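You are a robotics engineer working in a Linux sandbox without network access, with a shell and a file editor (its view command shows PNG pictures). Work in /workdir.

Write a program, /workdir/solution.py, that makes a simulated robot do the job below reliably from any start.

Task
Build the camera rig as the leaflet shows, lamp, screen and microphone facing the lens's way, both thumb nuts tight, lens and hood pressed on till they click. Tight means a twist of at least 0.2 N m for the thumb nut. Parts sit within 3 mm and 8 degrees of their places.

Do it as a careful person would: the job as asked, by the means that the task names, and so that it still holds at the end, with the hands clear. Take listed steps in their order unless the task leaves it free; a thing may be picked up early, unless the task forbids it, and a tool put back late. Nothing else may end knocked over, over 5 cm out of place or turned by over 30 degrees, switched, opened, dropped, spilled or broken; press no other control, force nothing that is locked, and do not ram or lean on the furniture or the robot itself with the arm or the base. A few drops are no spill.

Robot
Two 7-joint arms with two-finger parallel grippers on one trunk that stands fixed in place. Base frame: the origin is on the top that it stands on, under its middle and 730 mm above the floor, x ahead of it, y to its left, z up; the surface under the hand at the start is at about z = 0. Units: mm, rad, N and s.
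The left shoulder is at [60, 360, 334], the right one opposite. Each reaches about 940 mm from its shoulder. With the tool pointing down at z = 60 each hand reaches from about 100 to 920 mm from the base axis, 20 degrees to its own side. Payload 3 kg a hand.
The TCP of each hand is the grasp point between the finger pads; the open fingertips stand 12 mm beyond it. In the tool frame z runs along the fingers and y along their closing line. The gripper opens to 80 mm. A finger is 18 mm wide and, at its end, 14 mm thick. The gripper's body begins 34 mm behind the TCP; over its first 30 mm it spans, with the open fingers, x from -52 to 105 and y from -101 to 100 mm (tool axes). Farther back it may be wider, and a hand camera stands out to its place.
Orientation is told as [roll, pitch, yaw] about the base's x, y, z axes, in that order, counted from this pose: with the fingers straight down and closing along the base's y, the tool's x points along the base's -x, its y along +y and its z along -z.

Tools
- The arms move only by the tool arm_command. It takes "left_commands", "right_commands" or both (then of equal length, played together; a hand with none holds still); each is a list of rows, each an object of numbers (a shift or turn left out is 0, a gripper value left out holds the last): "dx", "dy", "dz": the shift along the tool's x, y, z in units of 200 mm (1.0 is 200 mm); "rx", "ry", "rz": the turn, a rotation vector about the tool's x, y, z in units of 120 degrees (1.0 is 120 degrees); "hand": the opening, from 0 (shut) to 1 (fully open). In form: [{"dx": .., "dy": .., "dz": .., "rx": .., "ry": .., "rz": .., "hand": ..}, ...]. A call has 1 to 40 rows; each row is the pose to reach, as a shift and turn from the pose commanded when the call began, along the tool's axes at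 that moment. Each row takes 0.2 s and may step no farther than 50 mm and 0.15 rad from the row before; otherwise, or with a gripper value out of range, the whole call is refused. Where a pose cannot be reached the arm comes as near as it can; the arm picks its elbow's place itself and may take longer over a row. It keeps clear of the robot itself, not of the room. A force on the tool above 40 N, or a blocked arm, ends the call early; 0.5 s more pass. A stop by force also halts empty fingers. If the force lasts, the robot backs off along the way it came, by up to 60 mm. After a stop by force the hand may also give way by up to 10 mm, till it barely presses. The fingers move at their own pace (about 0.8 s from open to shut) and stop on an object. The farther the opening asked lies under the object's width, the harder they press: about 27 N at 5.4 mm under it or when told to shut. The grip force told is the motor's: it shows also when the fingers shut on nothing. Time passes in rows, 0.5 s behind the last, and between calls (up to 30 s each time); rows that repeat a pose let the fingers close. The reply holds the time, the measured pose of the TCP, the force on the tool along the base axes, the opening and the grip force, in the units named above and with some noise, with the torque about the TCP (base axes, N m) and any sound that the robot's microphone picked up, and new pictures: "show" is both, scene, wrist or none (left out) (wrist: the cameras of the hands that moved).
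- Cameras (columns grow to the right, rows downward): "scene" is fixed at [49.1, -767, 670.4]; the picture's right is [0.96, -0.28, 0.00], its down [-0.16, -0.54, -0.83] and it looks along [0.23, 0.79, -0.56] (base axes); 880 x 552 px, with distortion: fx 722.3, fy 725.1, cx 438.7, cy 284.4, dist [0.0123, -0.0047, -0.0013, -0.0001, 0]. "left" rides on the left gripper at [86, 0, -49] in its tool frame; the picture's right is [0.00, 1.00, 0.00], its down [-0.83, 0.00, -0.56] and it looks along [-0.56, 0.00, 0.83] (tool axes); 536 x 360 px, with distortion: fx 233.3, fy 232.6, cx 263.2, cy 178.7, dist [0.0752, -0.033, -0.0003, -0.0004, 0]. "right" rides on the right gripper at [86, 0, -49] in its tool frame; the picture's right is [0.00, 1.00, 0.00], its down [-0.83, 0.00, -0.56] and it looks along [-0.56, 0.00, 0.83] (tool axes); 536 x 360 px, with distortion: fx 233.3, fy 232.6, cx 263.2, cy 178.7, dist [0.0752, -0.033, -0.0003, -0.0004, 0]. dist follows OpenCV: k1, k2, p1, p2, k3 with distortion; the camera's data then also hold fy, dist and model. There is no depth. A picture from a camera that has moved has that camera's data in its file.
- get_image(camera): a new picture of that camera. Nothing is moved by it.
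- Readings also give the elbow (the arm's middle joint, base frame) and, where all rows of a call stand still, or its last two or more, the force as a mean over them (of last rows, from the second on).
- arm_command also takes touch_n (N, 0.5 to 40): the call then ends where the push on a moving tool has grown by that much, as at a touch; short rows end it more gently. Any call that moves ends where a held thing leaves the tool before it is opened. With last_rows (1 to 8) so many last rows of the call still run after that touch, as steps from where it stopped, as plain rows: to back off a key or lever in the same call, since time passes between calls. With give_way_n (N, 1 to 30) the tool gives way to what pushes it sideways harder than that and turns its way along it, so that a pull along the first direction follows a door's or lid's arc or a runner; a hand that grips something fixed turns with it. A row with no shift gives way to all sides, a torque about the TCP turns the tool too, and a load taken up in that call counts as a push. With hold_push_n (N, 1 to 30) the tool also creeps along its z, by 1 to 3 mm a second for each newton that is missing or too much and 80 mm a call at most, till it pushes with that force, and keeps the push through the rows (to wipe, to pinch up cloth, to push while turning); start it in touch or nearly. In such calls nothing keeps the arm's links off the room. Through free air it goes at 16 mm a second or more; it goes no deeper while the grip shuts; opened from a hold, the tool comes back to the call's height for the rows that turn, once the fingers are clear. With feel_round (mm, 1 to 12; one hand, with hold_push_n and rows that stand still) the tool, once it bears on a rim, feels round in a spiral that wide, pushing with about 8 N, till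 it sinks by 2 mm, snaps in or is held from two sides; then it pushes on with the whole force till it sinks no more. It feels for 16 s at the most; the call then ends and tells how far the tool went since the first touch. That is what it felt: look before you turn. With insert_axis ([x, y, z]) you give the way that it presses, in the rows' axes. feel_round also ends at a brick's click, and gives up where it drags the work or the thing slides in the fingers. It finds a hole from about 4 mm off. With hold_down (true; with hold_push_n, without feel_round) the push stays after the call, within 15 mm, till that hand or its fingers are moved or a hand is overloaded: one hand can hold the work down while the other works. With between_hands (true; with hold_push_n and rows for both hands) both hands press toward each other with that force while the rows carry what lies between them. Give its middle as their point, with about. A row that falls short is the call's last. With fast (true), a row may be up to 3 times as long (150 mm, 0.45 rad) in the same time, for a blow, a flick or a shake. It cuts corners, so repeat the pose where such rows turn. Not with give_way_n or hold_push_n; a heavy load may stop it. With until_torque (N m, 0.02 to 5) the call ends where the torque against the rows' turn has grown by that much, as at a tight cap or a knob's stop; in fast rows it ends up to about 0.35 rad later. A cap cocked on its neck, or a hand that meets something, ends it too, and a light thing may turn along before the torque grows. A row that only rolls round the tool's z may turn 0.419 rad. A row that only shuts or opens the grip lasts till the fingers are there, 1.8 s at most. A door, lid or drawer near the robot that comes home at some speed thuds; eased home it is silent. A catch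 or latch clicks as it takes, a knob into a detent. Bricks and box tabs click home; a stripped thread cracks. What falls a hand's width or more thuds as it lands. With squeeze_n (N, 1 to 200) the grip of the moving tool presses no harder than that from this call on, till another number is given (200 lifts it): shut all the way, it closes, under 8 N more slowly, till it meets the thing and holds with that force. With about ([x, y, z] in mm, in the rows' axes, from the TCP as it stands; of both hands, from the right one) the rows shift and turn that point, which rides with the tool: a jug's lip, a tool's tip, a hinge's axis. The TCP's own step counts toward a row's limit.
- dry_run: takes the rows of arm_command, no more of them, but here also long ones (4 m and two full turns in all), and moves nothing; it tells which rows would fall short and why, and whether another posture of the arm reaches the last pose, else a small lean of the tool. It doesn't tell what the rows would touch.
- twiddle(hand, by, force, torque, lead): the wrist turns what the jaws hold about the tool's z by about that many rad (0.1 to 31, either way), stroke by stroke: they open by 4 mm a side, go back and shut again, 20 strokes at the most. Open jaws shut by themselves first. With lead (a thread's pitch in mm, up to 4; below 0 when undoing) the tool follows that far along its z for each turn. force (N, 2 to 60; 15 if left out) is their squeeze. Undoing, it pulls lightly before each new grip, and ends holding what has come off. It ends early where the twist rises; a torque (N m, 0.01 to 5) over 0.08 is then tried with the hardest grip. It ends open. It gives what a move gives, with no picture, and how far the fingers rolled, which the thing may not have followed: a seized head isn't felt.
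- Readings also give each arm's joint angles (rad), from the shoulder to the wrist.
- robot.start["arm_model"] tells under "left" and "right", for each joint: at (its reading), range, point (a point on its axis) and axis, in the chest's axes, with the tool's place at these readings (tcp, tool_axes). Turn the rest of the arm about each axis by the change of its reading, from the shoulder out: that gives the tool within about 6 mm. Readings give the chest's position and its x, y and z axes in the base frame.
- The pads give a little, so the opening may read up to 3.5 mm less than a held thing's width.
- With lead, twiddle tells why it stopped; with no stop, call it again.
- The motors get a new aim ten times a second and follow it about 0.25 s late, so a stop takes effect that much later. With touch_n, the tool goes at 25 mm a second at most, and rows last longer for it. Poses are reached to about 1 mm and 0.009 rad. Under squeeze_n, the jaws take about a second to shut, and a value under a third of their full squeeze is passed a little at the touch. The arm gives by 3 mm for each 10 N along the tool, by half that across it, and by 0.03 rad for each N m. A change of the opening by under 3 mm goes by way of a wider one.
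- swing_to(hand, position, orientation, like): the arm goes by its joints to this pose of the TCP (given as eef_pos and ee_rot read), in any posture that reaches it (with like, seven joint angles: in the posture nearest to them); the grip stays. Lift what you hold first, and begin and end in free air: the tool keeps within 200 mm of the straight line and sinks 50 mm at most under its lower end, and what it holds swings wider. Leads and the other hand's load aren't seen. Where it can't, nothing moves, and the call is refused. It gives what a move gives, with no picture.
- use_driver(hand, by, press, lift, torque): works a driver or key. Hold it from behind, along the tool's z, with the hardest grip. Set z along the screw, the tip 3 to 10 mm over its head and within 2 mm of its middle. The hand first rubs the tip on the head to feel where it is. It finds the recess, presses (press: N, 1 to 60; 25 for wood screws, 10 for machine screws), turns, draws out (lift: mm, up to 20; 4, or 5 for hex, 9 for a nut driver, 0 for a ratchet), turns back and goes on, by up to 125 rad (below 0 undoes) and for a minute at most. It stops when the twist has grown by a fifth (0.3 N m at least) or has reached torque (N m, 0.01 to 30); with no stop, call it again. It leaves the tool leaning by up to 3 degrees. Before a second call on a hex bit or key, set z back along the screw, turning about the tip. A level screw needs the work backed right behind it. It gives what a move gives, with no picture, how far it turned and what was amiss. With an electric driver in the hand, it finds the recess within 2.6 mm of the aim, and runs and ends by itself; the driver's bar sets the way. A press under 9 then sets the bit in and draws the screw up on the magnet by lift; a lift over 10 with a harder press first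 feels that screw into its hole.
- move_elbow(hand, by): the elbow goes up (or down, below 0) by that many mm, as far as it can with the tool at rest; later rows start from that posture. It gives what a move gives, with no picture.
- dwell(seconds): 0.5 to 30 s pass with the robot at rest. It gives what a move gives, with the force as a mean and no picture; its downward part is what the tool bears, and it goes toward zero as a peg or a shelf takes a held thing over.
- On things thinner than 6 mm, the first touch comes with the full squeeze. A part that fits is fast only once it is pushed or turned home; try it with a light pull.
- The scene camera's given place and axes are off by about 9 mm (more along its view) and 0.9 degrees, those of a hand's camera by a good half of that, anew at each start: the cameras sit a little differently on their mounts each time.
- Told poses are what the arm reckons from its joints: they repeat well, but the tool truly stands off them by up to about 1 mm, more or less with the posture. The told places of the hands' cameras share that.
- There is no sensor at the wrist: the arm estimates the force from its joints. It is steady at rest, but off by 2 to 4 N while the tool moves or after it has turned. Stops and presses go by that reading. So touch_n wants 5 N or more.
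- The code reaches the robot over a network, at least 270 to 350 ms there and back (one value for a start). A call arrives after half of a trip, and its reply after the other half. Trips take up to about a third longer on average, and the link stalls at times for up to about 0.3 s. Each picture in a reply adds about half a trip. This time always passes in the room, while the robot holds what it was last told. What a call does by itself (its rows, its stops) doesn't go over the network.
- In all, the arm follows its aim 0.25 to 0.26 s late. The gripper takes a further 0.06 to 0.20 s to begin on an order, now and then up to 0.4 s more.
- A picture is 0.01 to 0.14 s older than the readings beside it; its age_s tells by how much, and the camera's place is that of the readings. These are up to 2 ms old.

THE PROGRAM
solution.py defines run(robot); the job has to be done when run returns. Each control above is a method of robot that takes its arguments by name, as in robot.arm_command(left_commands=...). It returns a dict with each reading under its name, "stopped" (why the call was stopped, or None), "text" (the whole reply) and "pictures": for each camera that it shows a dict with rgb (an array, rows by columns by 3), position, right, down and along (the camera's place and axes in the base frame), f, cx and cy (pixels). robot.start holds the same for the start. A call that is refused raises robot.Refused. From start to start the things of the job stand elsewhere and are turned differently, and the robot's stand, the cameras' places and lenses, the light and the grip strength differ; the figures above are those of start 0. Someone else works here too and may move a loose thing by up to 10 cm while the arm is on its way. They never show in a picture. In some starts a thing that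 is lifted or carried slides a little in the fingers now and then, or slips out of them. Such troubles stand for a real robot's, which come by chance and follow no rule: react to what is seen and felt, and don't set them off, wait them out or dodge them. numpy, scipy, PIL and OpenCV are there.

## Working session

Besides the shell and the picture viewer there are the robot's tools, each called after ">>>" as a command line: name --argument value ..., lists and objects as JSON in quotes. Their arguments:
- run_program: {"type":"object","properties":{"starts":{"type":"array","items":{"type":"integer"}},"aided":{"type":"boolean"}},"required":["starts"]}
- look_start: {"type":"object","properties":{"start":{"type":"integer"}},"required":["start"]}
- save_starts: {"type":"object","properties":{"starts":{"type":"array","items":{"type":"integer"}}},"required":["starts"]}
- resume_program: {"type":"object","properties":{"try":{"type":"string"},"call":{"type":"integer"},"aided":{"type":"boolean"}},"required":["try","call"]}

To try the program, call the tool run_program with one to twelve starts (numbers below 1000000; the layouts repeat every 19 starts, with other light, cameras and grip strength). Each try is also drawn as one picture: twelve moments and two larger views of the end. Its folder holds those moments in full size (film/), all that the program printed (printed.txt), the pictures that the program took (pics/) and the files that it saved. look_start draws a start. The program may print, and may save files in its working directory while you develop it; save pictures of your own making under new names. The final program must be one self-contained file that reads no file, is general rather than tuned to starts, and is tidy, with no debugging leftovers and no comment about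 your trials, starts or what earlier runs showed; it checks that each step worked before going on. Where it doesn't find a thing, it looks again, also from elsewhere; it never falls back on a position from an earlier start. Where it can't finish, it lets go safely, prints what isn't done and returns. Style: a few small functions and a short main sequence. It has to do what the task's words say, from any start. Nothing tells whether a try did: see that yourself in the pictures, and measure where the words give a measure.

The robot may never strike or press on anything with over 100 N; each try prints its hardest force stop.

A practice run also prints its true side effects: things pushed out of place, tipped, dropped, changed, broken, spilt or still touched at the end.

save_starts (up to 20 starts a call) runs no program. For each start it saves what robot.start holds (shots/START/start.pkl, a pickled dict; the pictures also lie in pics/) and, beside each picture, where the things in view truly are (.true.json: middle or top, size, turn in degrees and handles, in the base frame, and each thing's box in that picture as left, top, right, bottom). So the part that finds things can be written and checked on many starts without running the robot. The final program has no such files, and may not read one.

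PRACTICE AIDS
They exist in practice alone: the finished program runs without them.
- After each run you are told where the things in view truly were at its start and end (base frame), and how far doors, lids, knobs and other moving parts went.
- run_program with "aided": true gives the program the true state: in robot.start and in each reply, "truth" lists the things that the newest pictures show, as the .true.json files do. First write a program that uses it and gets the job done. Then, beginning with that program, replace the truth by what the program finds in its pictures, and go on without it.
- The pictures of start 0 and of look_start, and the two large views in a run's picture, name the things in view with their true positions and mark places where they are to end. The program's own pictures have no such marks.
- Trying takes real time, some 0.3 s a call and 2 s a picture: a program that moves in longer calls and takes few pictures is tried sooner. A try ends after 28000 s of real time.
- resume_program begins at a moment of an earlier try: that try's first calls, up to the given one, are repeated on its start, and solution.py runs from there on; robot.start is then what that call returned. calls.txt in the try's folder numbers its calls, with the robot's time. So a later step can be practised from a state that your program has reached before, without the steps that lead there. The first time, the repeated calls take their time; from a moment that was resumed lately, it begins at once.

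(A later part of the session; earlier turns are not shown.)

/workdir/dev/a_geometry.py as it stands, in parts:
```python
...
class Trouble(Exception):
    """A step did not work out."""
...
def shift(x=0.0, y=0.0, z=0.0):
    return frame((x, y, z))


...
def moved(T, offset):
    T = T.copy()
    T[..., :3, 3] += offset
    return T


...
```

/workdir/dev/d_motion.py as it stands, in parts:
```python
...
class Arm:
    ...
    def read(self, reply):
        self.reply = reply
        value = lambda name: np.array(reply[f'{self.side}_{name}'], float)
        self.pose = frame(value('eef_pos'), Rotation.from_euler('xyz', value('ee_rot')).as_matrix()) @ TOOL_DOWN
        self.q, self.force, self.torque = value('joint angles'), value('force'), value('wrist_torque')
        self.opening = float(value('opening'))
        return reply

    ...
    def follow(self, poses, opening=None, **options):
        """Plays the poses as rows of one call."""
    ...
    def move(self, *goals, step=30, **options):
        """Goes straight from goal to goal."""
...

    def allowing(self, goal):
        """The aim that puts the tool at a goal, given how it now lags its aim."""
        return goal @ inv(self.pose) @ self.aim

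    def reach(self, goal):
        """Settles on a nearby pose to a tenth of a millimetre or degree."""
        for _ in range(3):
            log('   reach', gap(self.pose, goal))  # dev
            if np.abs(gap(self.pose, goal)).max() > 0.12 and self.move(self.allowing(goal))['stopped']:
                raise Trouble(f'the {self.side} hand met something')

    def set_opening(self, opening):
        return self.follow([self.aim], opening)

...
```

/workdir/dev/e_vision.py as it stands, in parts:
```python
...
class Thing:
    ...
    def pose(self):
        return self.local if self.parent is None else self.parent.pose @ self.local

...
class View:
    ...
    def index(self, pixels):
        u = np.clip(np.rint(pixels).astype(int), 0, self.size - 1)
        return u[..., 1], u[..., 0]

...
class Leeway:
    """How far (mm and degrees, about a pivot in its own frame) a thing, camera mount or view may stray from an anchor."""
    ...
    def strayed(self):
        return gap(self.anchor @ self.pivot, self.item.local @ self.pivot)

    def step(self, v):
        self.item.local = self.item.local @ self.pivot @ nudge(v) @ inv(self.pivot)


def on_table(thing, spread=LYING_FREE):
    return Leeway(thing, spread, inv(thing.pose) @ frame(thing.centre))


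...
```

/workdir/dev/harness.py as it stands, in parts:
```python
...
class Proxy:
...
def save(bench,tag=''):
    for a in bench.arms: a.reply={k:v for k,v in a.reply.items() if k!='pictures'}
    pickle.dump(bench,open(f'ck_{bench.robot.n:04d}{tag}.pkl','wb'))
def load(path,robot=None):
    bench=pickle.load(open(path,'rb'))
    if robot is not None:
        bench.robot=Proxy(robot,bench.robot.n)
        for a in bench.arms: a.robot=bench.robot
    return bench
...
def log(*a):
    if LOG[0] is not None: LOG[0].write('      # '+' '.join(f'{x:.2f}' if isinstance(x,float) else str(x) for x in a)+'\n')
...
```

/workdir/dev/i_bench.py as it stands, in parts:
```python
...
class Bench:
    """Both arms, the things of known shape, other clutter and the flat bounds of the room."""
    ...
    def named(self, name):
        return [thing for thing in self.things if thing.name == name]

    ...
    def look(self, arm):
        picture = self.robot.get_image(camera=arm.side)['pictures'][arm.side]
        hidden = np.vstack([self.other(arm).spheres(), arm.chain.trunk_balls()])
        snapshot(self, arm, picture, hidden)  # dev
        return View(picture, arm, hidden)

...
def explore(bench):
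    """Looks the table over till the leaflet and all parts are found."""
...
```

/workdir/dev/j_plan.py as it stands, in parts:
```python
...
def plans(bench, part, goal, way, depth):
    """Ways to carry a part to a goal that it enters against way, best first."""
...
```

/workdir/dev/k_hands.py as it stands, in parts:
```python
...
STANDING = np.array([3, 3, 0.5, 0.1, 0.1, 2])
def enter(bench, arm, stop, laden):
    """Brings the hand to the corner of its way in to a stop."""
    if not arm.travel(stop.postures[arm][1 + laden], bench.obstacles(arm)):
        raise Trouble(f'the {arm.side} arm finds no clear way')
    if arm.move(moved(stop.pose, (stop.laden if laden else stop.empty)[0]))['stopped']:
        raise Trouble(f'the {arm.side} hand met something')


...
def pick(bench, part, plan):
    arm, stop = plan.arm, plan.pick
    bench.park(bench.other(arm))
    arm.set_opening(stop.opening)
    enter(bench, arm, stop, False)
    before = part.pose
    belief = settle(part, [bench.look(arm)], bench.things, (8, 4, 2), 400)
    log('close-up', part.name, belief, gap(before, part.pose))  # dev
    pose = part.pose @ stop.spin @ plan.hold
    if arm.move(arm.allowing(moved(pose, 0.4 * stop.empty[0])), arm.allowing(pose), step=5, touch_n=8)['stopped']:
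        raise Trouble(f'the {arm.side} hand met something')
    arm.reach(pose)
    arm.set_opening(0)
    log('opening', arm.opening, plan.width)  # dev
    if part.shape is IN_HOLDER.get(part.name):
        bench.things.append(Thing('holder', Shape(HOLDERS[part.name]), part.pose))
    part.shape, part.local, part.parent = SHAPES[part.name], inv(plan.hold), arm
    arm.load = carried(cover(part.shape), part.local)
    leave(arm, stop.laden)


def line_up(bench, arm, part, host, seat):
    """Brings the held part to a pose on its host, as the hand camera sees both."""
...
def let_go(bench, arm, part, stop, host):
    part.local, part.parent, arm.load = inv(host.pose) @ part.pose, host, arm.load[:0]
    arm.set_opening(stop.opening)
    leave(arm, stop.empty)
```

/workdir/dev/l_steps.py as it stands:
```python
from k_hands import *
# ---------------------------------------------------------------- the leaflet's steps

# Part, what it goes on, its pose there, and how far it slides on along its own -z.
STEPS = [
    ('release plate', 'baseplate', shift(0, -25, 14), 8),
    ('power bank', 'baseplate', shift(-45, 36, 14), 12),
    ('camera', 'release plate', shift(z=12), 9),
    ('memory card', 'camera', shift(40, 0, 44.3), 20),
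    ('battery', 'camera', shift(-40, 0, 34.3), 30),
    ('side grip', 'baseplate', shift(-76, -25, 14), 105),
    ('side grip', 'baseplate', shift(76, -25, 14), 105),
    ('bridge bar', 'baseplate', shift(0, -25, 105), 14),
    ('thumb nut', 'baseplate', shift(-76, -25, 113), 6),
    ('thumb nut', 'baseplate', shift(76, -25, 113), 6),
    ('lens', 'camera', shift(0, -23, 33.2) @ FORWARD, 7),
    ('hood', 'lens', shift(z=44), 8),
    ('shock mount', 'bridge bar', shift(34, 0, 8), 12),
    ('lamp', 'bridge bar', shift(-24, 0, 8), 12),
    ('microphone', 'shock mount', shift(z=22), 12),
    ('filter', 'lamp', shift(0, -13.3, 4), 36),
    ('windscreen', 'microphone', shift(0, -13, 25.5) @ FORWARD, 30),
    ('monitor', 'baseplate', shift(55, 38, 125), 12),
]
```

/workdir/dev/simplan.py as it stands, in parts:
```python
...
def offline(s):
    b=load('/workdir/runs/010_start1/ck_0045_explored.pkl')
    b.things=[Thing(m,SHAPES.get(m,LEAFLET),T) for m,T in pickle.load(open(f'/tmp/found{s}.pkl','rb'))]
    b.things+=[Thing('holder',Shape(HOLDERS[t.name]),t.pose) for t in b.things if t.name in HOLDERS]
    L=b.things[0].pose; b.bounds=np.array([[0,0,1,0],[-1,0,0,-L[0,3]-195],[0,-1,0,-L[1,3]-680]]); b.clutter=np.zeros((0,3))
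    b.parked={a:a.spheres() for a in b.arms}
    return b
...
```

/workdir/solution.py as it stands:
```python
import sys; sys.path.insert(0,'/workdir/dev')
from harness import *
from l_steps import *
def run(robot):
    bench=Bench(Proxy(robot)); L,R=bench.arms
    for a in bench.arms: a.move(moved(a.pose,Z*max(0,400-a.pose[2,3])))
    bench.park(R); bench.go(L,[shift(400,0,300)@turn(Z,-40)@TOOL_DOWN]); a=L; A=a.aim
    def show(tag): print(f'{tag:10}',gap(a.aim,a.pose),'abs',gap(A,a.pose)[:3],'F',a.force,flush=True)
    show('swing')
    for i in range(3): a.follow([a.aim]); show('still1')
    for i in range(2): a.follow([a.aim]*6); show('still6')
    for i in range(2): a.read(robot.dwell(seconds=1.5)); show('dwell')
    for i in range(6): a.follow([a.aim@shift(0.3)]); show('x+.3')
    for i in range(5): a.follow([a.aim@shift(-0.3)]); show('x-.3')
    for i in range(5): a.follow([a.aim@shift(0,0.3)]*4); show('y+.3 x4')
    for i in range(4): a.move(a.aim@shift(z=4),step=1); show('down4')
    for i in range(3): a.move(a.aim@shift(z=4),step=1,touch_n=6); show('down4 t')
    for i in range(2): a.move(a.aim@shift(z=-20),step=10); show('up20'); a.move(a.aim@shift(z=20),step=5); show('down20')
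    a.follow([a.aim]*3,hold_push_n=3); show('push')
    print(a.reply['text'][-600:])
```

>>> run_program --starts '[10]'

```text
start 10: the program ran to its end; ended at 56 s after 39 calls; force stops 0; side effects: none; picture: runs/013_start10/film.png
truly, at the start (base frame, mm): rig baseplate middle [430.0, -77.0, 69.0], turned -104.0 degrees; release plate middle [565.0, 275.0, 11.0], turned 159.0 degrees; video camera middle [393.0, 118.0, 39.0], turned -66.0 degrees; camera battery middle [236.0, 141.0, 21.0], turned 115.0 degrees; memory card middle [535.0, 205.0, 21.0], turned -123.0 degrees; side grip middle [386.0, -268.0, 45.0], turned 16.0 degrees; side grip middle [323.0, -358.0, 45.0], turned -106.0 degrees; bridge bar middle [236.0, 35.0, 10.0], turned 23.0 degrees; video lamp middle [222.0, -132.0, 26.0], turned 55.0 degrees; amber filter middle [455.0, -260.0, 34.0], turned -104.0 degrees; microphone middle [202.0, -368.0, 18.0], turned 136.0 degrees; windscreen middle [588.0, -433.0, 20.0], turned 2.0 degrees; monitor middle [257.0, 217.0, 31.0], turned 177.0 degrees; power bank middle [551.0, -363.0, 20.0], turned -97.0 degrees; thumb nut middle [452.0, -448.0, 7.0], turned -34.0 degrees; camera lens middle [484.0, 116.0, 26.0], turned 6.0 degrees
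truly, at the end (base frame, mm): rig baseplate middle [430.0, -77.0, 69.0], turned -104.0 degrees; release plate middle [565.0, 275.0, 11.0], turned 159.0 degrees; video camera middle [393.0, 118.0, 39.0], turned -66.0 degrees; camera battery middle [236.0, 141.0, 21.0], turned 115.0 degrees; memory card middle [535.0, 205.0, 21.0], turned -123.0 degrees; side grip middle [386.0, -268.0, 45.0], turned 16.0 degrees; side grip middle [323.0, -358.0, 45.0], turned -106.0 degrees; bridge bar middle [236.0, 35.0, 10.0], turned 23.0 degrees; video lamp middle [222.0, -132.0, 26.0], turned 55.0 degrees; amber filter middle [455.0, -260.0, 34.0], turned -104.0 degrees; microphone middle [202.0, -368.0, 18.0], turned 136.0 degrees; windscreen middle [588.0, -433.0, 20.0], turned 2.0 degrees; monitor middle [257.0, 217.0, 31.0], turned 177.0 degrees; power bank middle [551.0, -363.0, 20.0], turned -97.0 degrees; thumb nut middle [452.0, -448.0, 7.0], turned -34.0 degrees; camera lens middle [484.0, 116.0, 26.0], turned 6.0 degrees
.1  0.5]
x-.3       [-0.12 -0.12  0.3  -0.11 -0.06 -0.01] abs [ 1.08 -0.12  0.3 ] F [-0.4  0.1  0.8]
x-.3       [ 0.25 -0.18  0.2  -0.11 -0.06 -0.01] abs [ 1.15 -0.18  0.2 ] F [-0.2 -0.1  1. ]
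x-.3       [ 0.55 -0.18  0.2  -0.11 -0.06 -0.01] abs [ 1.15 -0.18  0.2 ] F [-0.2  0.1  0.9]
x-.3       [-0.3   0.    0.2  -0.11 -0.06 -0.01] abs [0.  0.  0.2] F [-0.7 -0.7  0.9]
y+.3 x4    [-0.3  -0.3   0.1  -0.11 -0.06 -0.01] abs [0.  0.  0.1] F [-0.6 -1.   0.7]
y+.3 x4    [-0.3  -0.6   0.2  -0.11 -0.06 -0.01] abs [0.  0.  0.2] F [-0.7 -0.9  0.9]
y+.3 x4    [-0.09 -0.03  0.5  -0.11 -0.06 -0.01] abs [0.21 0.87 0.5 ] F [-0.2 -1.1  0.9]
y+.3 x4    [-0.09 -0.33  0.5  -0.11 -0.06 -0.01] abs [0.21 0.87 0.5 ] F [-0.3 -1.   0.7]
y+.3 x4    [-0.09 -0.63  0.5  -0.11 -0.06 -0.01] abs [0.21 0.87 0.5 ] F [-0.2 -1.   0.6]
down4      [ 0.09 -0.26 -0.5  -0.11 -0.06 -0.01] abs [0.39 1.24 3.5 ] F [ 0.7 -0.2 -0.1]
down4      [-0.18 -0.42 -0.1  -0.11 -0.06 -0.01] abs [0.12 1.08 7.9 ] F [1.1 0.9 0.7]
down4      [-0.04 -0.41  0.5  -0.11 -0.06 -0.01] abs [ 0.26  1.09 12.5 ] F [-0.1 -1.1  1.1]
down4      [ 0.16 -0.32 -0.2  -0.11 -0.06 -0.01] abs [ 0.46  1.18 15.8 ] F [ 0.3 -1.2 -0.2]
down4 t    [-0.26 -0.36 -0.1  -0.11 -0.06 -0.01] abs [ 0.04  1.14 19.9 ] F [-0.6  0.5  0.3]
down4 t    [-0.25 -0.5  -0.5  -0.11 -0.06 -0.01] abs [ 0.05  1.   23.5 ] F [ 0.3 -0.1  1.4]
down4 t    [-0.12 -0.35  0.   -0.11 -0.06 -0.01] abs [ 0.18  1.15 28.  ] F [-0.2  0.  -1.3]
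up20       [ 0.18 -0.46  0.   -0.11 -0.17 -0.01] abs [0.48 1.04 8.  ] F [-1.   0.2 -2. ]
down20     [-0.   -0.05  0.1  -0.11 -0.06 -0.01] abs [ 0.3   1.45 28.1 ] F [-1.4 -1.7 -1.2]
up20       [ 0.42 -0.02 -0.1  -0.11 -0.17 -0.01] abs [0.72 1.48 7.9 ] F [-1.6 -1.5 -1.3]
down20     [ 0.01 -0.2   0.1  -0.11 -0.06 -0.01] abs [ 0.31  1.3  28.1 ] F [-0.5 -1.5 -0.9]
push       [-0.21 -0.14  5.   -0.11 -0.06 -0.01] abs [ 0.09  1.36 33.  ] F [-0.7 -0.9 -0.8]
: 0.0
left_joint angles: [0.787, -0.077, 0.024, 2.339, 0.0, 0.876, 0.113]
left_elbow: [99.8, 317.0, 654.9]
right_eef_pos: [330.2, -430.2, 480.4]
right_ee_rot: [0.0, 0.0, 0.004]
right_force: [0.6, 0.4, -0.3]
right_mean force: [0.94, 0.6, -0.04]
right_wrist_torque: [0.08, 0.08, 0.02]
right_opening: 79.9
right_gripper_force: 0.0
right_joint angles: [-0.241, -0.881, -0.009, 2.436, -0.007, 1.587, -0.25]
right_elbow: [-126.0, -315.0, 598.9]
left joints allow a turn about the tool's z of: [3.665, -1.92]
chest position: [0.1, -0.0, 334.0]
chest axes: [[1.0, 0.0, 0.0], [0.0, 1.0, 0.0], [0.0, 0.0, 1.0]]
```

```bash
cd /workdir/dev; python - <<'E'
p='d_motion.py'; s=open(p).read()
a=s.index("    def allowing("); b=s.index("    def set_opening(")
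s=s[:a]+'''    def ease_to(self, goal):
        """A small correction, which stops at a touch."""
        if np.abs(gap(self.aim, goal)).max() > 25 or self.move(goal, step=4, touch_n=9)['stopped']:
            raise Trouble(f'the {self.side} hand cannot get to its place')

'''+s[b:]
open(p,'w').write(s)
p='k_hands.py'; s=open(p).read()
s=s.replace("arm.move(arm.allowing(moved(pose, 0.4 * stop.empty[0])), arm.allowing(pose), step=5, touch_n=8)","arm.move(moved(pose, 0.6 * stop.empty[0]), pose, step=5, touch_n=9)")
s=s.replace("    arm.reach(pose)\n","").replace("arm.reach(","arm.ease_to(")
s=s.replace("""    part.shape, part.local, part.parent = SHAPES[part.name], inv(plan.hold), arm
""","""    part.shape, part.local, part.parent = SHAPES[part.name], inv(arm.pose) @ part.pose @ stop.spin, arm
    part.local[1, 3] = inv(plan.hold)[1, 3]
""")
open(p,'w').write(s)
E
cp exp1.py ../solution.py
```

```text
(no output)
```

>>> run_program --starts '[10]'

```text
start 10: the program ran to its end; ended at 424 s after 236 calls; force stops 0; side effects: none; picture: runs/014_start10/film.png
truly, at the start (base frame, mm): rig baseplate middle [430.0, -77.0, 69.0], turned -104.0 degrees; release plate middle [565.0, 275.0, 11.0], turned 159.0 degrees; video camera middle [393.0, 118.0, 39.0], turned -66.0 degrees; camera battery middle [236.0, 141.0, 21.0], turned 115.0 degrees; memory card middle [535.0, 205.0, 21.0], turned -123.0 degrees; side grip middle [386.0, -268.0, 45.0], turned 16.0 degrees; side grip middle [323.0, -358.0, 45.0], turned -106.0 degrees; bridge bar middle [236.0, 35.0, 10.0], turned 23.0 degrees; video lamp middle [222.0, -132.0, 26.0], turned 55.0 degrees; amber filter middle [455.0, -260.0, 34.0], turned -104.0 degrees; microphone middle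 [202.0, -368.0, 18.0], turned 136.0 degrees; windscreen middle [588.0, -433.0, 20.0], turned 2.0 degrees; monitor middle [257.0, 217.0, 31.0], turned 177.0 degrees; power bank middle [551.0, -363.0, 20.0], turned -97.0 degrees; thumb nut middle [452.0, -448.0, 7.0], turned -34.0 degrees; camera lens middle [484.0, 116.0, 26.0], turned 6.0 degrees
truly, at the end (base frame, mm): rig baseplate middle [430.0, -77.0, 69.0], turned -104.0 degrees; video camera middle [409.0, -72.0, 65.0], turned 75.0 degrees; camera battery middle [395.0, -109.0, 81.0], turned -104.0 degrees; side grip middle [387.0, -144.0, 59.0], turned 166.0 degrees; bridge bar middle [406.0, -71.0, 115.0], turned -104.0 degrees; video lamp middle [222.0, -132.0, 26.0], turned 55.0 degrees; amber filter middle [455.0, -260.0, 34.0], turned -104.0 degrees; shock mount middle [400.0, 210.0, 17.0], turned 131.0 degrees; microphone middle [202.0, -368.0, 18.0], turned 136.0 degrees; windscreen middle [588.0, -433.0, 20.0], turned 2.0 degrees; monitor middle [257.0, 217.0, 31.0], turned 177.0 degrees; power bank middle [476.0, -42.0, 34.0], turned 76.0 degrees; thumb nut middle [159.0, -107.0, 7.0], turned 35.0 degrees; thumb nut middle [452.0, -448.0, 7.0], turned -34.0 degrees; camera lens middle [484.0, 116.0, 26.0], turned 6.0 degrees; lens hood middle [459.0, 351.0, 11.0], turned 30.0 degrees
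```

```bash
cd /workdir/runs/014_start10; cat > /workdir/dev/cl.sh <<'E'
#!/bin/bash
# condensed calls.log: notes, and calls that stopped or made a sound
grep -E "^ +#|stopped|REFUSED|sound|\{'[a-z ]*': [^l]*\}$|feel_round|hold_push|twiddle" "$1/calls.log" | sed -E "s/arm_command //; s/'(left|right)_commands'/rows/; s/ M\[[^]]*\]//; s/\(the readings are from after the stop\); the commanded pose is now the measured one//; s/ +/ /g; s/\[ /[/g; s/'//g" | cut -c1-${2:-230}
E
chmod +x /workdir/dev/cl.sh; /workdir/dev/cl.sh . 
```

```text
26 get_image {camera: right}
28 get_image {camera: right}
30 get_image {camera: right}
32 get_image {camera: right}
34 get_image {camera: right}
36 get_image {camera: right}
38 get_image {camera: right}
40 get_image {camera: right}
42 get_image {camera: right}
44 get_image {camera: right}
 # ===== release plate left 32 0.71
 # close-up release plate 0.96 [0.13 -0.72 0. 0. 0. 0.15]
 # opening 31.30 32
 # line up [0.71 0.75] hand [-1.64 0.11 1.58 -0.04 -3.29 0.17] base [-0.03 -0.78 -0.02 -0.03 -0.14 -0.08] off [0.41 1.69 -1.99 3.61 -0.12 -0.16]
 # line up [0.52 0.77] hand [-0.11 0.46 0.77 -0.28 -2.6 -0.24] base [-0.54 -0.65 -0.07 -0. -0.15 -0.11] off [-0.74 -0.6 1.49 -0.8 0.36 0.09]
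 # mouth [0.01 0.2 3.74 0. 0.09 0.1 ]
63 t121 {rows: 12, touch_n: 12} -> [403.3 -69.6 42.3] F[0. -0.8 1.7] o31.3 g33.7 stopped in row 9 (left hand): the force on the tool changed by as much as was asked; the commanded pose now lies on the rows line, as far along as th
 # home [-0.08 -0.42 -0.56 0. 0.17 0.02]
 # eased [0.21 -0.15 0.14 0. 0.09 0.1 ]
 # after [0.88 0.79] [0.05 -1.09 -4.18 -4.88 -1.04 0.15] [0.48 -0.03 0.15 0.02 -0.02 0.04]
 # ===== power bank right 32 0.26
74 get_image {camera: right}
 # close-up power bank 1.17 [1.27 -0.25 0. 0. -0. 0.2 ]
 # opening 32.00 32
82 get_image {camera: right}
 # line up [0.8 0.69] hand [-0.05 -0.44 -0.39 -0.18 -1.75 -0.14] base [-2.88 -0.04 -0.36 -0.16 0.08 0.01] off [0.5 2.07 1.05 0.2 -1.35 -0.16]
84 get_image {camera: right}
 # line up [0.78 0.7 ] hand [-0.07 -0.44 -0.36 -0.18 -1.74 -0.15] base [-2.47 -0.31 -0.41 -0.11 0.06 -0.09] off [0.48 -0.41 0.33 0.07 -0.3 -0.15]
 # mouth [0.41 0.17 7.62 0.07 -0.3 -0.03]
 # deep [0.3 0.43 3.62 0.07 -0.41 -0.03]
88 t165 {rows: 12, touch_n: 12} -> [474.5 -42.8 47.1] F[1.5 -1.1 1.2] o32.0 g33.8 stopped in row 8 (right hand): the force on the tool changed by as much as was asked; the commanded pose now lies on the rows line, as far along as 
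 # home [0.26 0.33 1.22 0.13 -0.47 -0.16]
 # eased [0.16 0.24 1.52 0.13 -0.24 -0.16]
90 get_image {camera: right}
93 get_image {camera: right}
 # after [0.87 0.76] [-0.14 -0.31 1.26 -1.01 -0.34 -0.31] [0.58 0.52 0.4 -0.01 0.06 0.19]
 # ===== camera right 53 0.26
98 get_image {camera: right}
 # close-up camera 0.95 [0.5 -1.29 0. -0. -0. 0.01]
 # opening 53.00 53
106 get_image {camera: right}
 # line up [0.79 0.69] hand [0.51 -0.42 -0.9 -0.32 -0.13 -0.03] base [1.37 1.26 0.41 0.05 -0.02 -0.14] off [-2.05 0.8 1.02 0.27 -0.08 -0.07]
108 get_image {camera: right}
 # line up [0.79 0.66] hand [0.51 -0.43 -0.9 -0.32 -0.13 -0.02] base [0.9 0.99 0.48 0.06 -0.02 -0.13] off [-0.11 0.02 -0.04 0.31 -0.07 -0.11]
 # mouth [0.3 -0.01 5.26 0.31 -0.18 -0.11]
111 t202 {rows: 14, touch_n: 12} -> [408.8 -69.3 80.1] F[-0.7 1.1 -2.4] o53.0 g34.2 stopped in row 11 (right hand): the force on the tool changed by as much as was asked; the commanded pose now lies on the rows line, as far along 
 # home [0.41 -0.12 0.46 0.25 -0.07 -0.1 ]
 # eased [0.41 -0.06 0.56 0.31 -0.07 -0.11]
113 get_image {camera: right}
116 get_image {camera: right}
 # after [0.74 0.65] [-0.76 -0.27 0.66 -0.18 0.21 -0. ] [0.52 0.61 -0.11 0. 0.01 -0.01]
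 # ===== memory card right 2.20 0.50
121 get_image {camera: right}
 # close-up memory card 0.72 [-0.15 -1.06 -0. 0. 0. -2.5 ]
 # opening 1.40 2.20
129 get_image {camera: right}
 # line up [0.53 0.69] hand [-0.32 -0.44 -0.1 0.26 -0.18 -0.07] base [0.31 -1.43 -0.47 0.04 0.05 0.03] off [-1.22 -0.49 0.13 -0.06 -0.27 0.45]
131 get_image {camera: right}
 # line up [0.39 0.7 ] hand [0.22 0.05 0.06 0.02 0.07 0.03] base [0.43 -1.61 -0.65 0.02 -0.03 -0.02] off [-0.51 -0.51 0.39 -0.28 -0.06 -0.27]
133 t235 {rows: 9, touch_n: 6} -> [418.2 -32.2 126.4] F[0.8 -0.6 1.7] o1.4 g34.3 stopped in row 8 (right hand): the force on the tool changed by as much as was asked; the commanded pose now lies on the rows line, as far along as t
 # mouth [-0.53 0.39 19.89 -0.28 -0.06 -0.16]
134 t241 {rows: 2, hold_push_n: 10, feel_round: 3, insert_axis: [-0.5, -0.0, 0.87]} -> [415. -31.3 107.5] F[0.7 -0.4 1.5] o1.4 g33.5 stopped in row 2 (right hand): it sank and bears again, or is held from two sides; the commanded 
 # felt [-0.62 -2.94 1. -0.16 0.04 0.36]
135 t243 {rows: 10, touch_n: 12} -> [415.7 -30.5 107.4] F[-0.6 -0.4 3.2] o1.4 g34.5 stopped in row 7 (right hand): the force on the tool changed by as much as was asked; the commanded pose now lies on the rows line, as far along a
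 # home [-1.57 -2.42 0.9 -0.11 0.04 0.24]
 # eased [-1.12 -2.77 1. -0.05 0.14 0.3 ]
137 get_image {camera: right}
140 get_image {camera: right}
 # after [0.42 0.65] [-0.62 -0.05 -0.02 0.03 -0.31 0.51] [-0.11 -0.12 0.06 0.08 0.08 0.06]
 # ===== battery right 30 0.26
144 get_image {camera: right}
 # close-up battery 1.28 [-1.07 0.97 0. -0. -0. -0.41]
 # opening 29.20 30
152 get_image {camera: right}
 # line up [0.77 0.66] hand [0.19 -0. 0.48 -0. -1.27 -0.05] base [-0.71 1.32 0.93 0.02 -0.1 0.18] off [0.64 -0.79 -0.58 0.22 -0.18 -0.4 ]
154 get_image {camera: right}
 # line up [0.77 0.66] hand [0.19 -0. 0.48 -0.01 -1.27 -0.04] base [-1.03 1.48 0.94 0.03 -0.08 0.24] off [0.1 0.52 0.18 0.24 -0.17 0.1 ]
156 t275 {rows: 9, touch_n: 6} -> [394.6 -108.9 135.7] F[-1. 0.1 0.5] o29.2 g33.3 stopped in row 9 (right hand): the force on the tool changed by as much as was asked; the commanded pose now lies on the rows line, as far along as 
 # mouth [0.1 0.07 28.78 0.24 -0.17 0.1 ]
157 t282 {rows: 2, hold_push_n: 10, feel_round: 3, insert_axis: [-0.26, -0.0, 0.97]} -> [394.7 -105.9 105.7] F[-1.4 0.2 1.7] o29.2 g34.1 stopped in row 2 (right hand): it sank and bears again, or is held from two sides; the comman
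 # felt [2.44 0.67 -1.26 0.02 -0.11 0.05]
158 t284 {rows: 7, touch_n: 12} -> [394.8 -105.8 105.7] F[0.6 -0.2 -0.3] o29.2 g33.9 stopped in row 6 (right hand): the force on the tool changed by as much as was asked; the commanded pose now lies on the rows line, as far along 
 # home [2.56 0.6 -1.27 0.02 -0.11 0.05]
 # eased [2.56 0.6 -1.17 0.02 -0.11 0.05]
160 get_image {camera: right}
163 get_image {camera: right}
 # after [0.85 0.64] [2.1 0.16 0.19 -0.94 -1.56 -0.28] [0.95 0.33 -0.33 -0.04 0.02 -0.28]
 # ===== side grip right 27.80 0.50
168 get_image {camera: right}
 # close-up side grip 0.90 [0.38 1.11 0. -0. -0. 17.88]
 # opening 26.90 27.80
176 get_image {camera: right}
 # line up [0.53 0.73] hand [0.69 -0.59 -0.42 -0.09 -0.09 -0.08] base [-0.35 -0.43 -0.7 -0.17 0.06 0.16] off [0.23 -1.03 1.94 -0.14 -0.21 -0.08]
178 get_image {camera: right}
 # line up [0.52 0.73] hand [0.7 -0.59 -0.43 -0.05 -0.09 -0.06] base [-0.57 -0.43 -0.82 -0.11 0. 0.18] off [0.68 -0.17 -0.62 -0.15 -0.14 -0.1 ]
 # mouth [-0.14 -0.16 101.08 -0.15 -0.14 -0.1 ]
 # deep [0.49 -0.34 3.08 -0.15 -0.25 -0.21]
182 t330 {rows: 12, touch_n: 12} -> [424.1 6.7 95.2] F[-0.2 0.2 1.1] o26.9 g33.8 stopped in row 8 (right hand): the force on the tool changed by as much as was asked; the commanded pose now lies on the rows line, as far along as t
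 # home [0.65 -0.37 1.19 -0.05 0.03 -0.16]
 # eased [-0.02 -0.39 1.29 -0.15 -0.02 -0.1 ]
184 get_image {camera: right}
187 get_image {camera: right}
 # after [0.8 0.6] [0.37 0.03 1.64 -0.28 0.02 -0. ] [0.32 -0.58 0.07 0.03 -0.03 -0.01]
 # ===== side grip left 27.80 -0.00
 # close-up side grip 0.92 [0.99 0.62 0. 0. 0. 19.12]
 # opening 26.90 27.80
 # line up [0.72 0.79] hand [0.66 0.77 -0.47 0.18 -0.03 -0. ] base [1.78 -1.17 0.28 0.02 0.05 -0.19] off [-0.78 -0.69 0.81 0.06 0.14 0.47]
 # line up [0.73 0.77] hand [0.65 0.77 -0.46 0.18 -0.03 -0. ] base [1.69 -1.25 -0.26 0.06 0.05 -0.1 ] off [-0.14 -0.13 -0.11 0.08 0.1 -0.13]
 # mouth [0.03 -0.08 100.89 0.08 0.05 -0.13]
 # deep [-0.13 -0.09 2.49 0.08 0.1 -0.13]
207 t380 {rows: 11, touch_n: 12} -> [387.5 -144.9 95.8] F[0.9 0.3 0.3] o26.9 g34.0 stopped in row 9 (left hand): the force on the tool changed by as much as was asked; the commanded pose now lies on the rows line, as far along as 
 # home [-0.04 -0.04 1.09 0.08 0.1 -0.13]
 # eased [-0.04 -0.04 1.09 0.08 0.1 -0.13]
 # after [0.66 0.65] [-0.36 -0. 1.48 -0.12 0.11 -0. ] [1.38 -0.52 -0.06 0.03 -0.01 -0.9 ]
 # ===== bridge bar left 36 0.50
 # close-up bridge bar 1.16 [1.06 0.15 -0. 0. -0. -0.1 ]
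 # opening 35.70 36
 # line up [0.81 0.22] hand [-0.09 0.76 0.38 -0.23 -0.12 -0.04] base [-1.93 0.5 0.04 0.01 -0.01 0.73] off [-0.27 2.56 1.04 0.03 -0.07 -0.93]
 # line up [0.77 0.6 ] hand [-0.02 0.75 0.33 -0.21 -0.11 -0.01] base [-1.72 1.05 0. -0. -0. 0.68] off [0.13 0.14 -0.74 -0. 0.06 0.08]
 # mouth [-0.08 0.19 10.06 -0. 0.06 0.08]
 # deep [-0.12 -0.04 2.86 -0. 0.06 0.08]
231 t419 {rows: 11, touch_n: 12} -> [406.2 -72.1 120.8] F[0.8 0.7 -0.8] o35.7 g34.0 stopped in row 9 (left hand): the force on the tool changed by as much as was asked; the commanded pose now lies on the rows line, as far along as
 # home [0.47 0.65 0.36 0.1 -0.05 0.02]
 # eased [-0.12 -0.45 0.86 -0. 0.06 0.13]
 # after [0.9 0.61] [-0.49 0.06 0.25 -0.66 -0.19 -0.24] [0.13 -0.5 -0.07 0. -0. 0.32]
```

View /workdir/runs/014_start10/film.png

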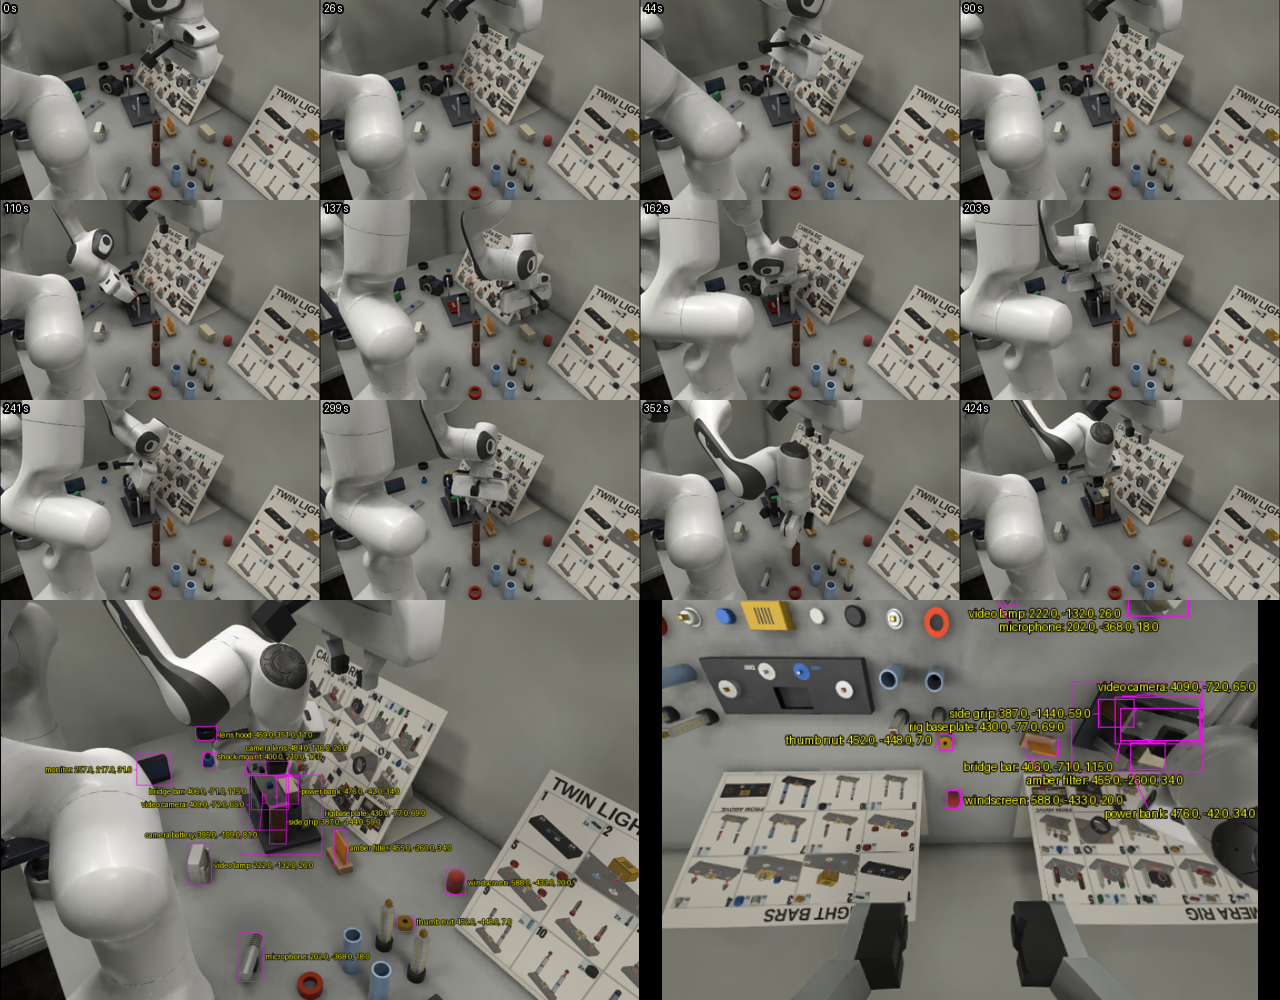

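```bash
cd /workdir/dev
cat > cl.sh <<'E'
#!/bin/bash
grep -E "^ +#|stopped|REFUSED|sound|heard|feel_round|hold_push|twiddle" "$1/calls.log" | sed -E "s/arm_command //; s/'(left|right)_commands'/rows/; s/ M\[[^]]*\]//; s/\(the readings are from after the stop\)//; s/; the commanded pose [^{]*//; s/the force on the tool changed by as much as was asked/TOUCH/; s/stopped in //; s/\((left|right) hand\)//; s/ +/ /g; s/\[ /[/g; s/'//g" | cut -c1-${2:-260}
E
cat > exp1.py <<'E'
import sys; sys.path.insert(0,'/workdir/dev')
from harness import *
from l_steps import *
RESUME=None; FIRST=0
def run(robot):
    if RESUME: bench=load(RESUME,robot)
    else: bench=Bench(Proxy(robot)); explore(bench); save(bench,'_explored')
    R=bench.robot
    for k,(name,hostname,seat,depth) in list(enumerate(STEPS))[FIRST:]:
        host=bench.named(hostname)[0]; goal=host.pose@seat
        opts=[(p.cost,p,part) for part in bench.named(name) if part.parent is None for p in plans(bench,part,goal,goal[:3,2],depth)[:1]]
        if not opts: print('no plan',name); continue
        _,plan,part=min(opts,key=lambda o:o[0]); arm=plan.arm; log('=====',name,arm.side,plan.width,plan.hold[2,0])
        pick(bench,part,plan); enter(bench,arm,plan.place,True); S=seat@plan.place.spin
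        line_up(bench,arm,part,host,S@shift(z=depth+5))
        axis=goal[:3,2]; left=lambda:gap(host.pose@S,part.pose)
        if name=='thumb nut':
            r=arm.move(moved(arm.aim,-axis*12),step=1,touch_n=6); log('mouth',left()); save(bench,f'_{k}mouth')
            for i in range(4):
                r=arm.read(R.twiddle(hand=arm.side,by=20,lead=1.25,torque=0.3)); arm.aim=arm.pose; log('twiddled',left(),arm.opening,r['text'][-500:].replace('\n',' | ')[-330:]); bench.look(arm)
                if r['stopped'] and 'twist' in str(r['stopped']): break
                if left()[2]<-1: break
        else:
            r=arm.move(moved(arm.aim,-axis*9),step=1,touch_n=6); log('mouth',left())
            if r['stopped'] and abs(axis[2])>.9:
                r=arm.follow([arm.aim]*2,hold_push_n=10,feel_round=3,insert_axis=(-axis@arm.aim[:3,:3]).tolist()); log('felt',left())
            if left()[2]>6: r=arm.move(moved(arm.aim,-axis*(left()[2]-3)),step=3,touch_n=8); log('deep',left())
            save(bench,f'_{k}deep')
            r=arm.move(moved(arm.aim,-axis*(left()[2]+7)),step=1,touch_n=12 if abs(axis[2])>.9 else 20); log('home',left(),arm.force)
            arm.move(moved(arm.aim,axis*0.5)); log('eased',left())
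        bench.look(arm)
        let_go(bench,arm,part,plan.place,host); part.local=seat
        v=bench.look(arm); L=[Leeway(part,[2,2,4,2,2,3]),on_table(bench.rig()[0],STANDING)]; sup=fit(L,[v],bench.things); log('after',sup,L[0].strayed(),L[1].strayed()); part.local=seat
        save(bench,f'_{k}')
E
cp exp1.py ../solution.py
```

```text
(no output)
```

>>> run_program --starts '[10]'

```text
start 10: the program crashed; ended at 800 s after 365 calls; force stops 0; side effects: none; picture: runs/015_start10/film.png
truly, at the start (base frame, mm): rig baseplate middle [430.0, -77.0, 69.0], turned -104.0 degrees; release plate middle [565.0, 275.0, 11.0], turned 159.0 degrees; video camera middle [393.0, 118.0, 39.0], turned -66.0 degrees; camera battery middle [236.0, 141.0, 21.0], turned 115.0 degrees; memory card middle [535.0, 205.0, 21.0], turned -123.0 degrees; side grip middle [386.0, -268.0, 45.0], turned 16.0 degrees; side grip middle [323.0, -358.0, 45.0], turned -106.0 degrees; bridge bar middle [236.0, 35.0, 10.0], turned 23.0 degrees; video lamp middle [222.0, -132.0, 26.0], turned 55.0 degrees; amber filter middle [455.0, -260.0, 34.0], turned -104.0 degrees; microphone middle [202.0, -368.0, 18.0], turned 136.0 degrees; windscreen middle [588.0, -433.0, 20.0], turned 2.0 degrees; monitor middle [257.0, 217.0, 31.0], turned 177.0 degrees; power bank middle [551.0, -363.0, 20.0], turned -97.0 degrees; thumb nut middle [452.0, -448.0, 7.0], turned -34.0 degrees; camera lens middle [484.0, 116.0, 26.0], turned 6.0 degrees
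truly, at the end (base frame, mm): rig baseplate middle [429.0, -76.0, 69.0], turned -104.0 degrees; release plate middle [405.0, -70.0, 25.0], turned -104.0 degrees; video camera middle [402.0, -70.0, 65.0], turned -104.0 degrees; side grip middle [423.0, 4.0, 59.0], turned 66.0 degrees; side grip middle [387.0, -144.0, 59.0], turned 179.0 degrees; bridge bar middle [405.0, -71.0, 115.0], turned -104.0 degrees; video lamp middle [408.0, -47.0, 139.0], turned -104.0 degrees; amber filter middle [455.0, -259.0, 34.0], turned -104.0 degrees; shock mount middle [427.0, -436.0, 10.0], turned 134.0 degrees; microphone middle [202.0, -368.0, 18.0], turned 136.0 degrees; windscreen middle [588.0, -433.0, 20.0], turned 2.0 degrees; monitor middle [257.0, 217.0, 31.0], turned 177.0 degrees; power bank middle [475.0, -41.0, 34.0], turned 76.0 degrees; thumb nut middle [423.0, 4.0, 120.0], turned -12.0 degrees; thumb nut middle [454.0, -456.0, 7.0], turned -23.0 degrees; camera lens middle [357.0, -59.0, 59.0], turned 76.0 degrees
no plan thumb nut
Traceback (most recent call last):
  File "solution.py", line 14, in run
    pick(bench,part,plan); enter(bench,arm,plan.place,True); S=seat@plan.place.spin
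    ~~~~^^^^^^^^^^^^^^^^^
  File "/workdir/dev/k_hands.py", line 25, in pick
    enter(bench, arm, stop, False)
    ~~~~~^^^^^^^^^^^^^^^^^^^^^^^^^
  File "/workdir/dev/k_hands.py", line 11, in enter
    if not arm.travel(stop.postures[arm][1 + laden], bench.obstacles(arm)):
           ~~~~~~~~~~^^^^^^^^^^^^^^^^^^^^^^^^^^^^^^^^^^^^^^^^^^^^^^^^^^^^^
  File "/workdir/dev/d_motion.py", line 169, in travel
    if self.swing(waypoint)['stopped']:
       ~~~~~~~~~~^^^^^^^^^^
  File "/workdir/dev/d_motion.py", line 141, in swing
    reply = self.read(self.robot.swing_to(hand=self.side, position=T[:3, 3].tolist(), orientation=angles.tolist(), like=q.tolist()))
                      ~~~~~~~~~~~~~~~~~~~^^^^^^^^^^^^^^^^^^^^^^^^^^^^^^^^^^^^^^^^^^^^^^^^^^^^^^^^^^^^^^^^^^^^^^^^^^^^^^^^^^^^^^^^^^
  File "/workdir/dev/harness.py", line 18, in call
    try: r=f(**a)
           ~^^^^^
Refused: it found no way there; nothing moved
```

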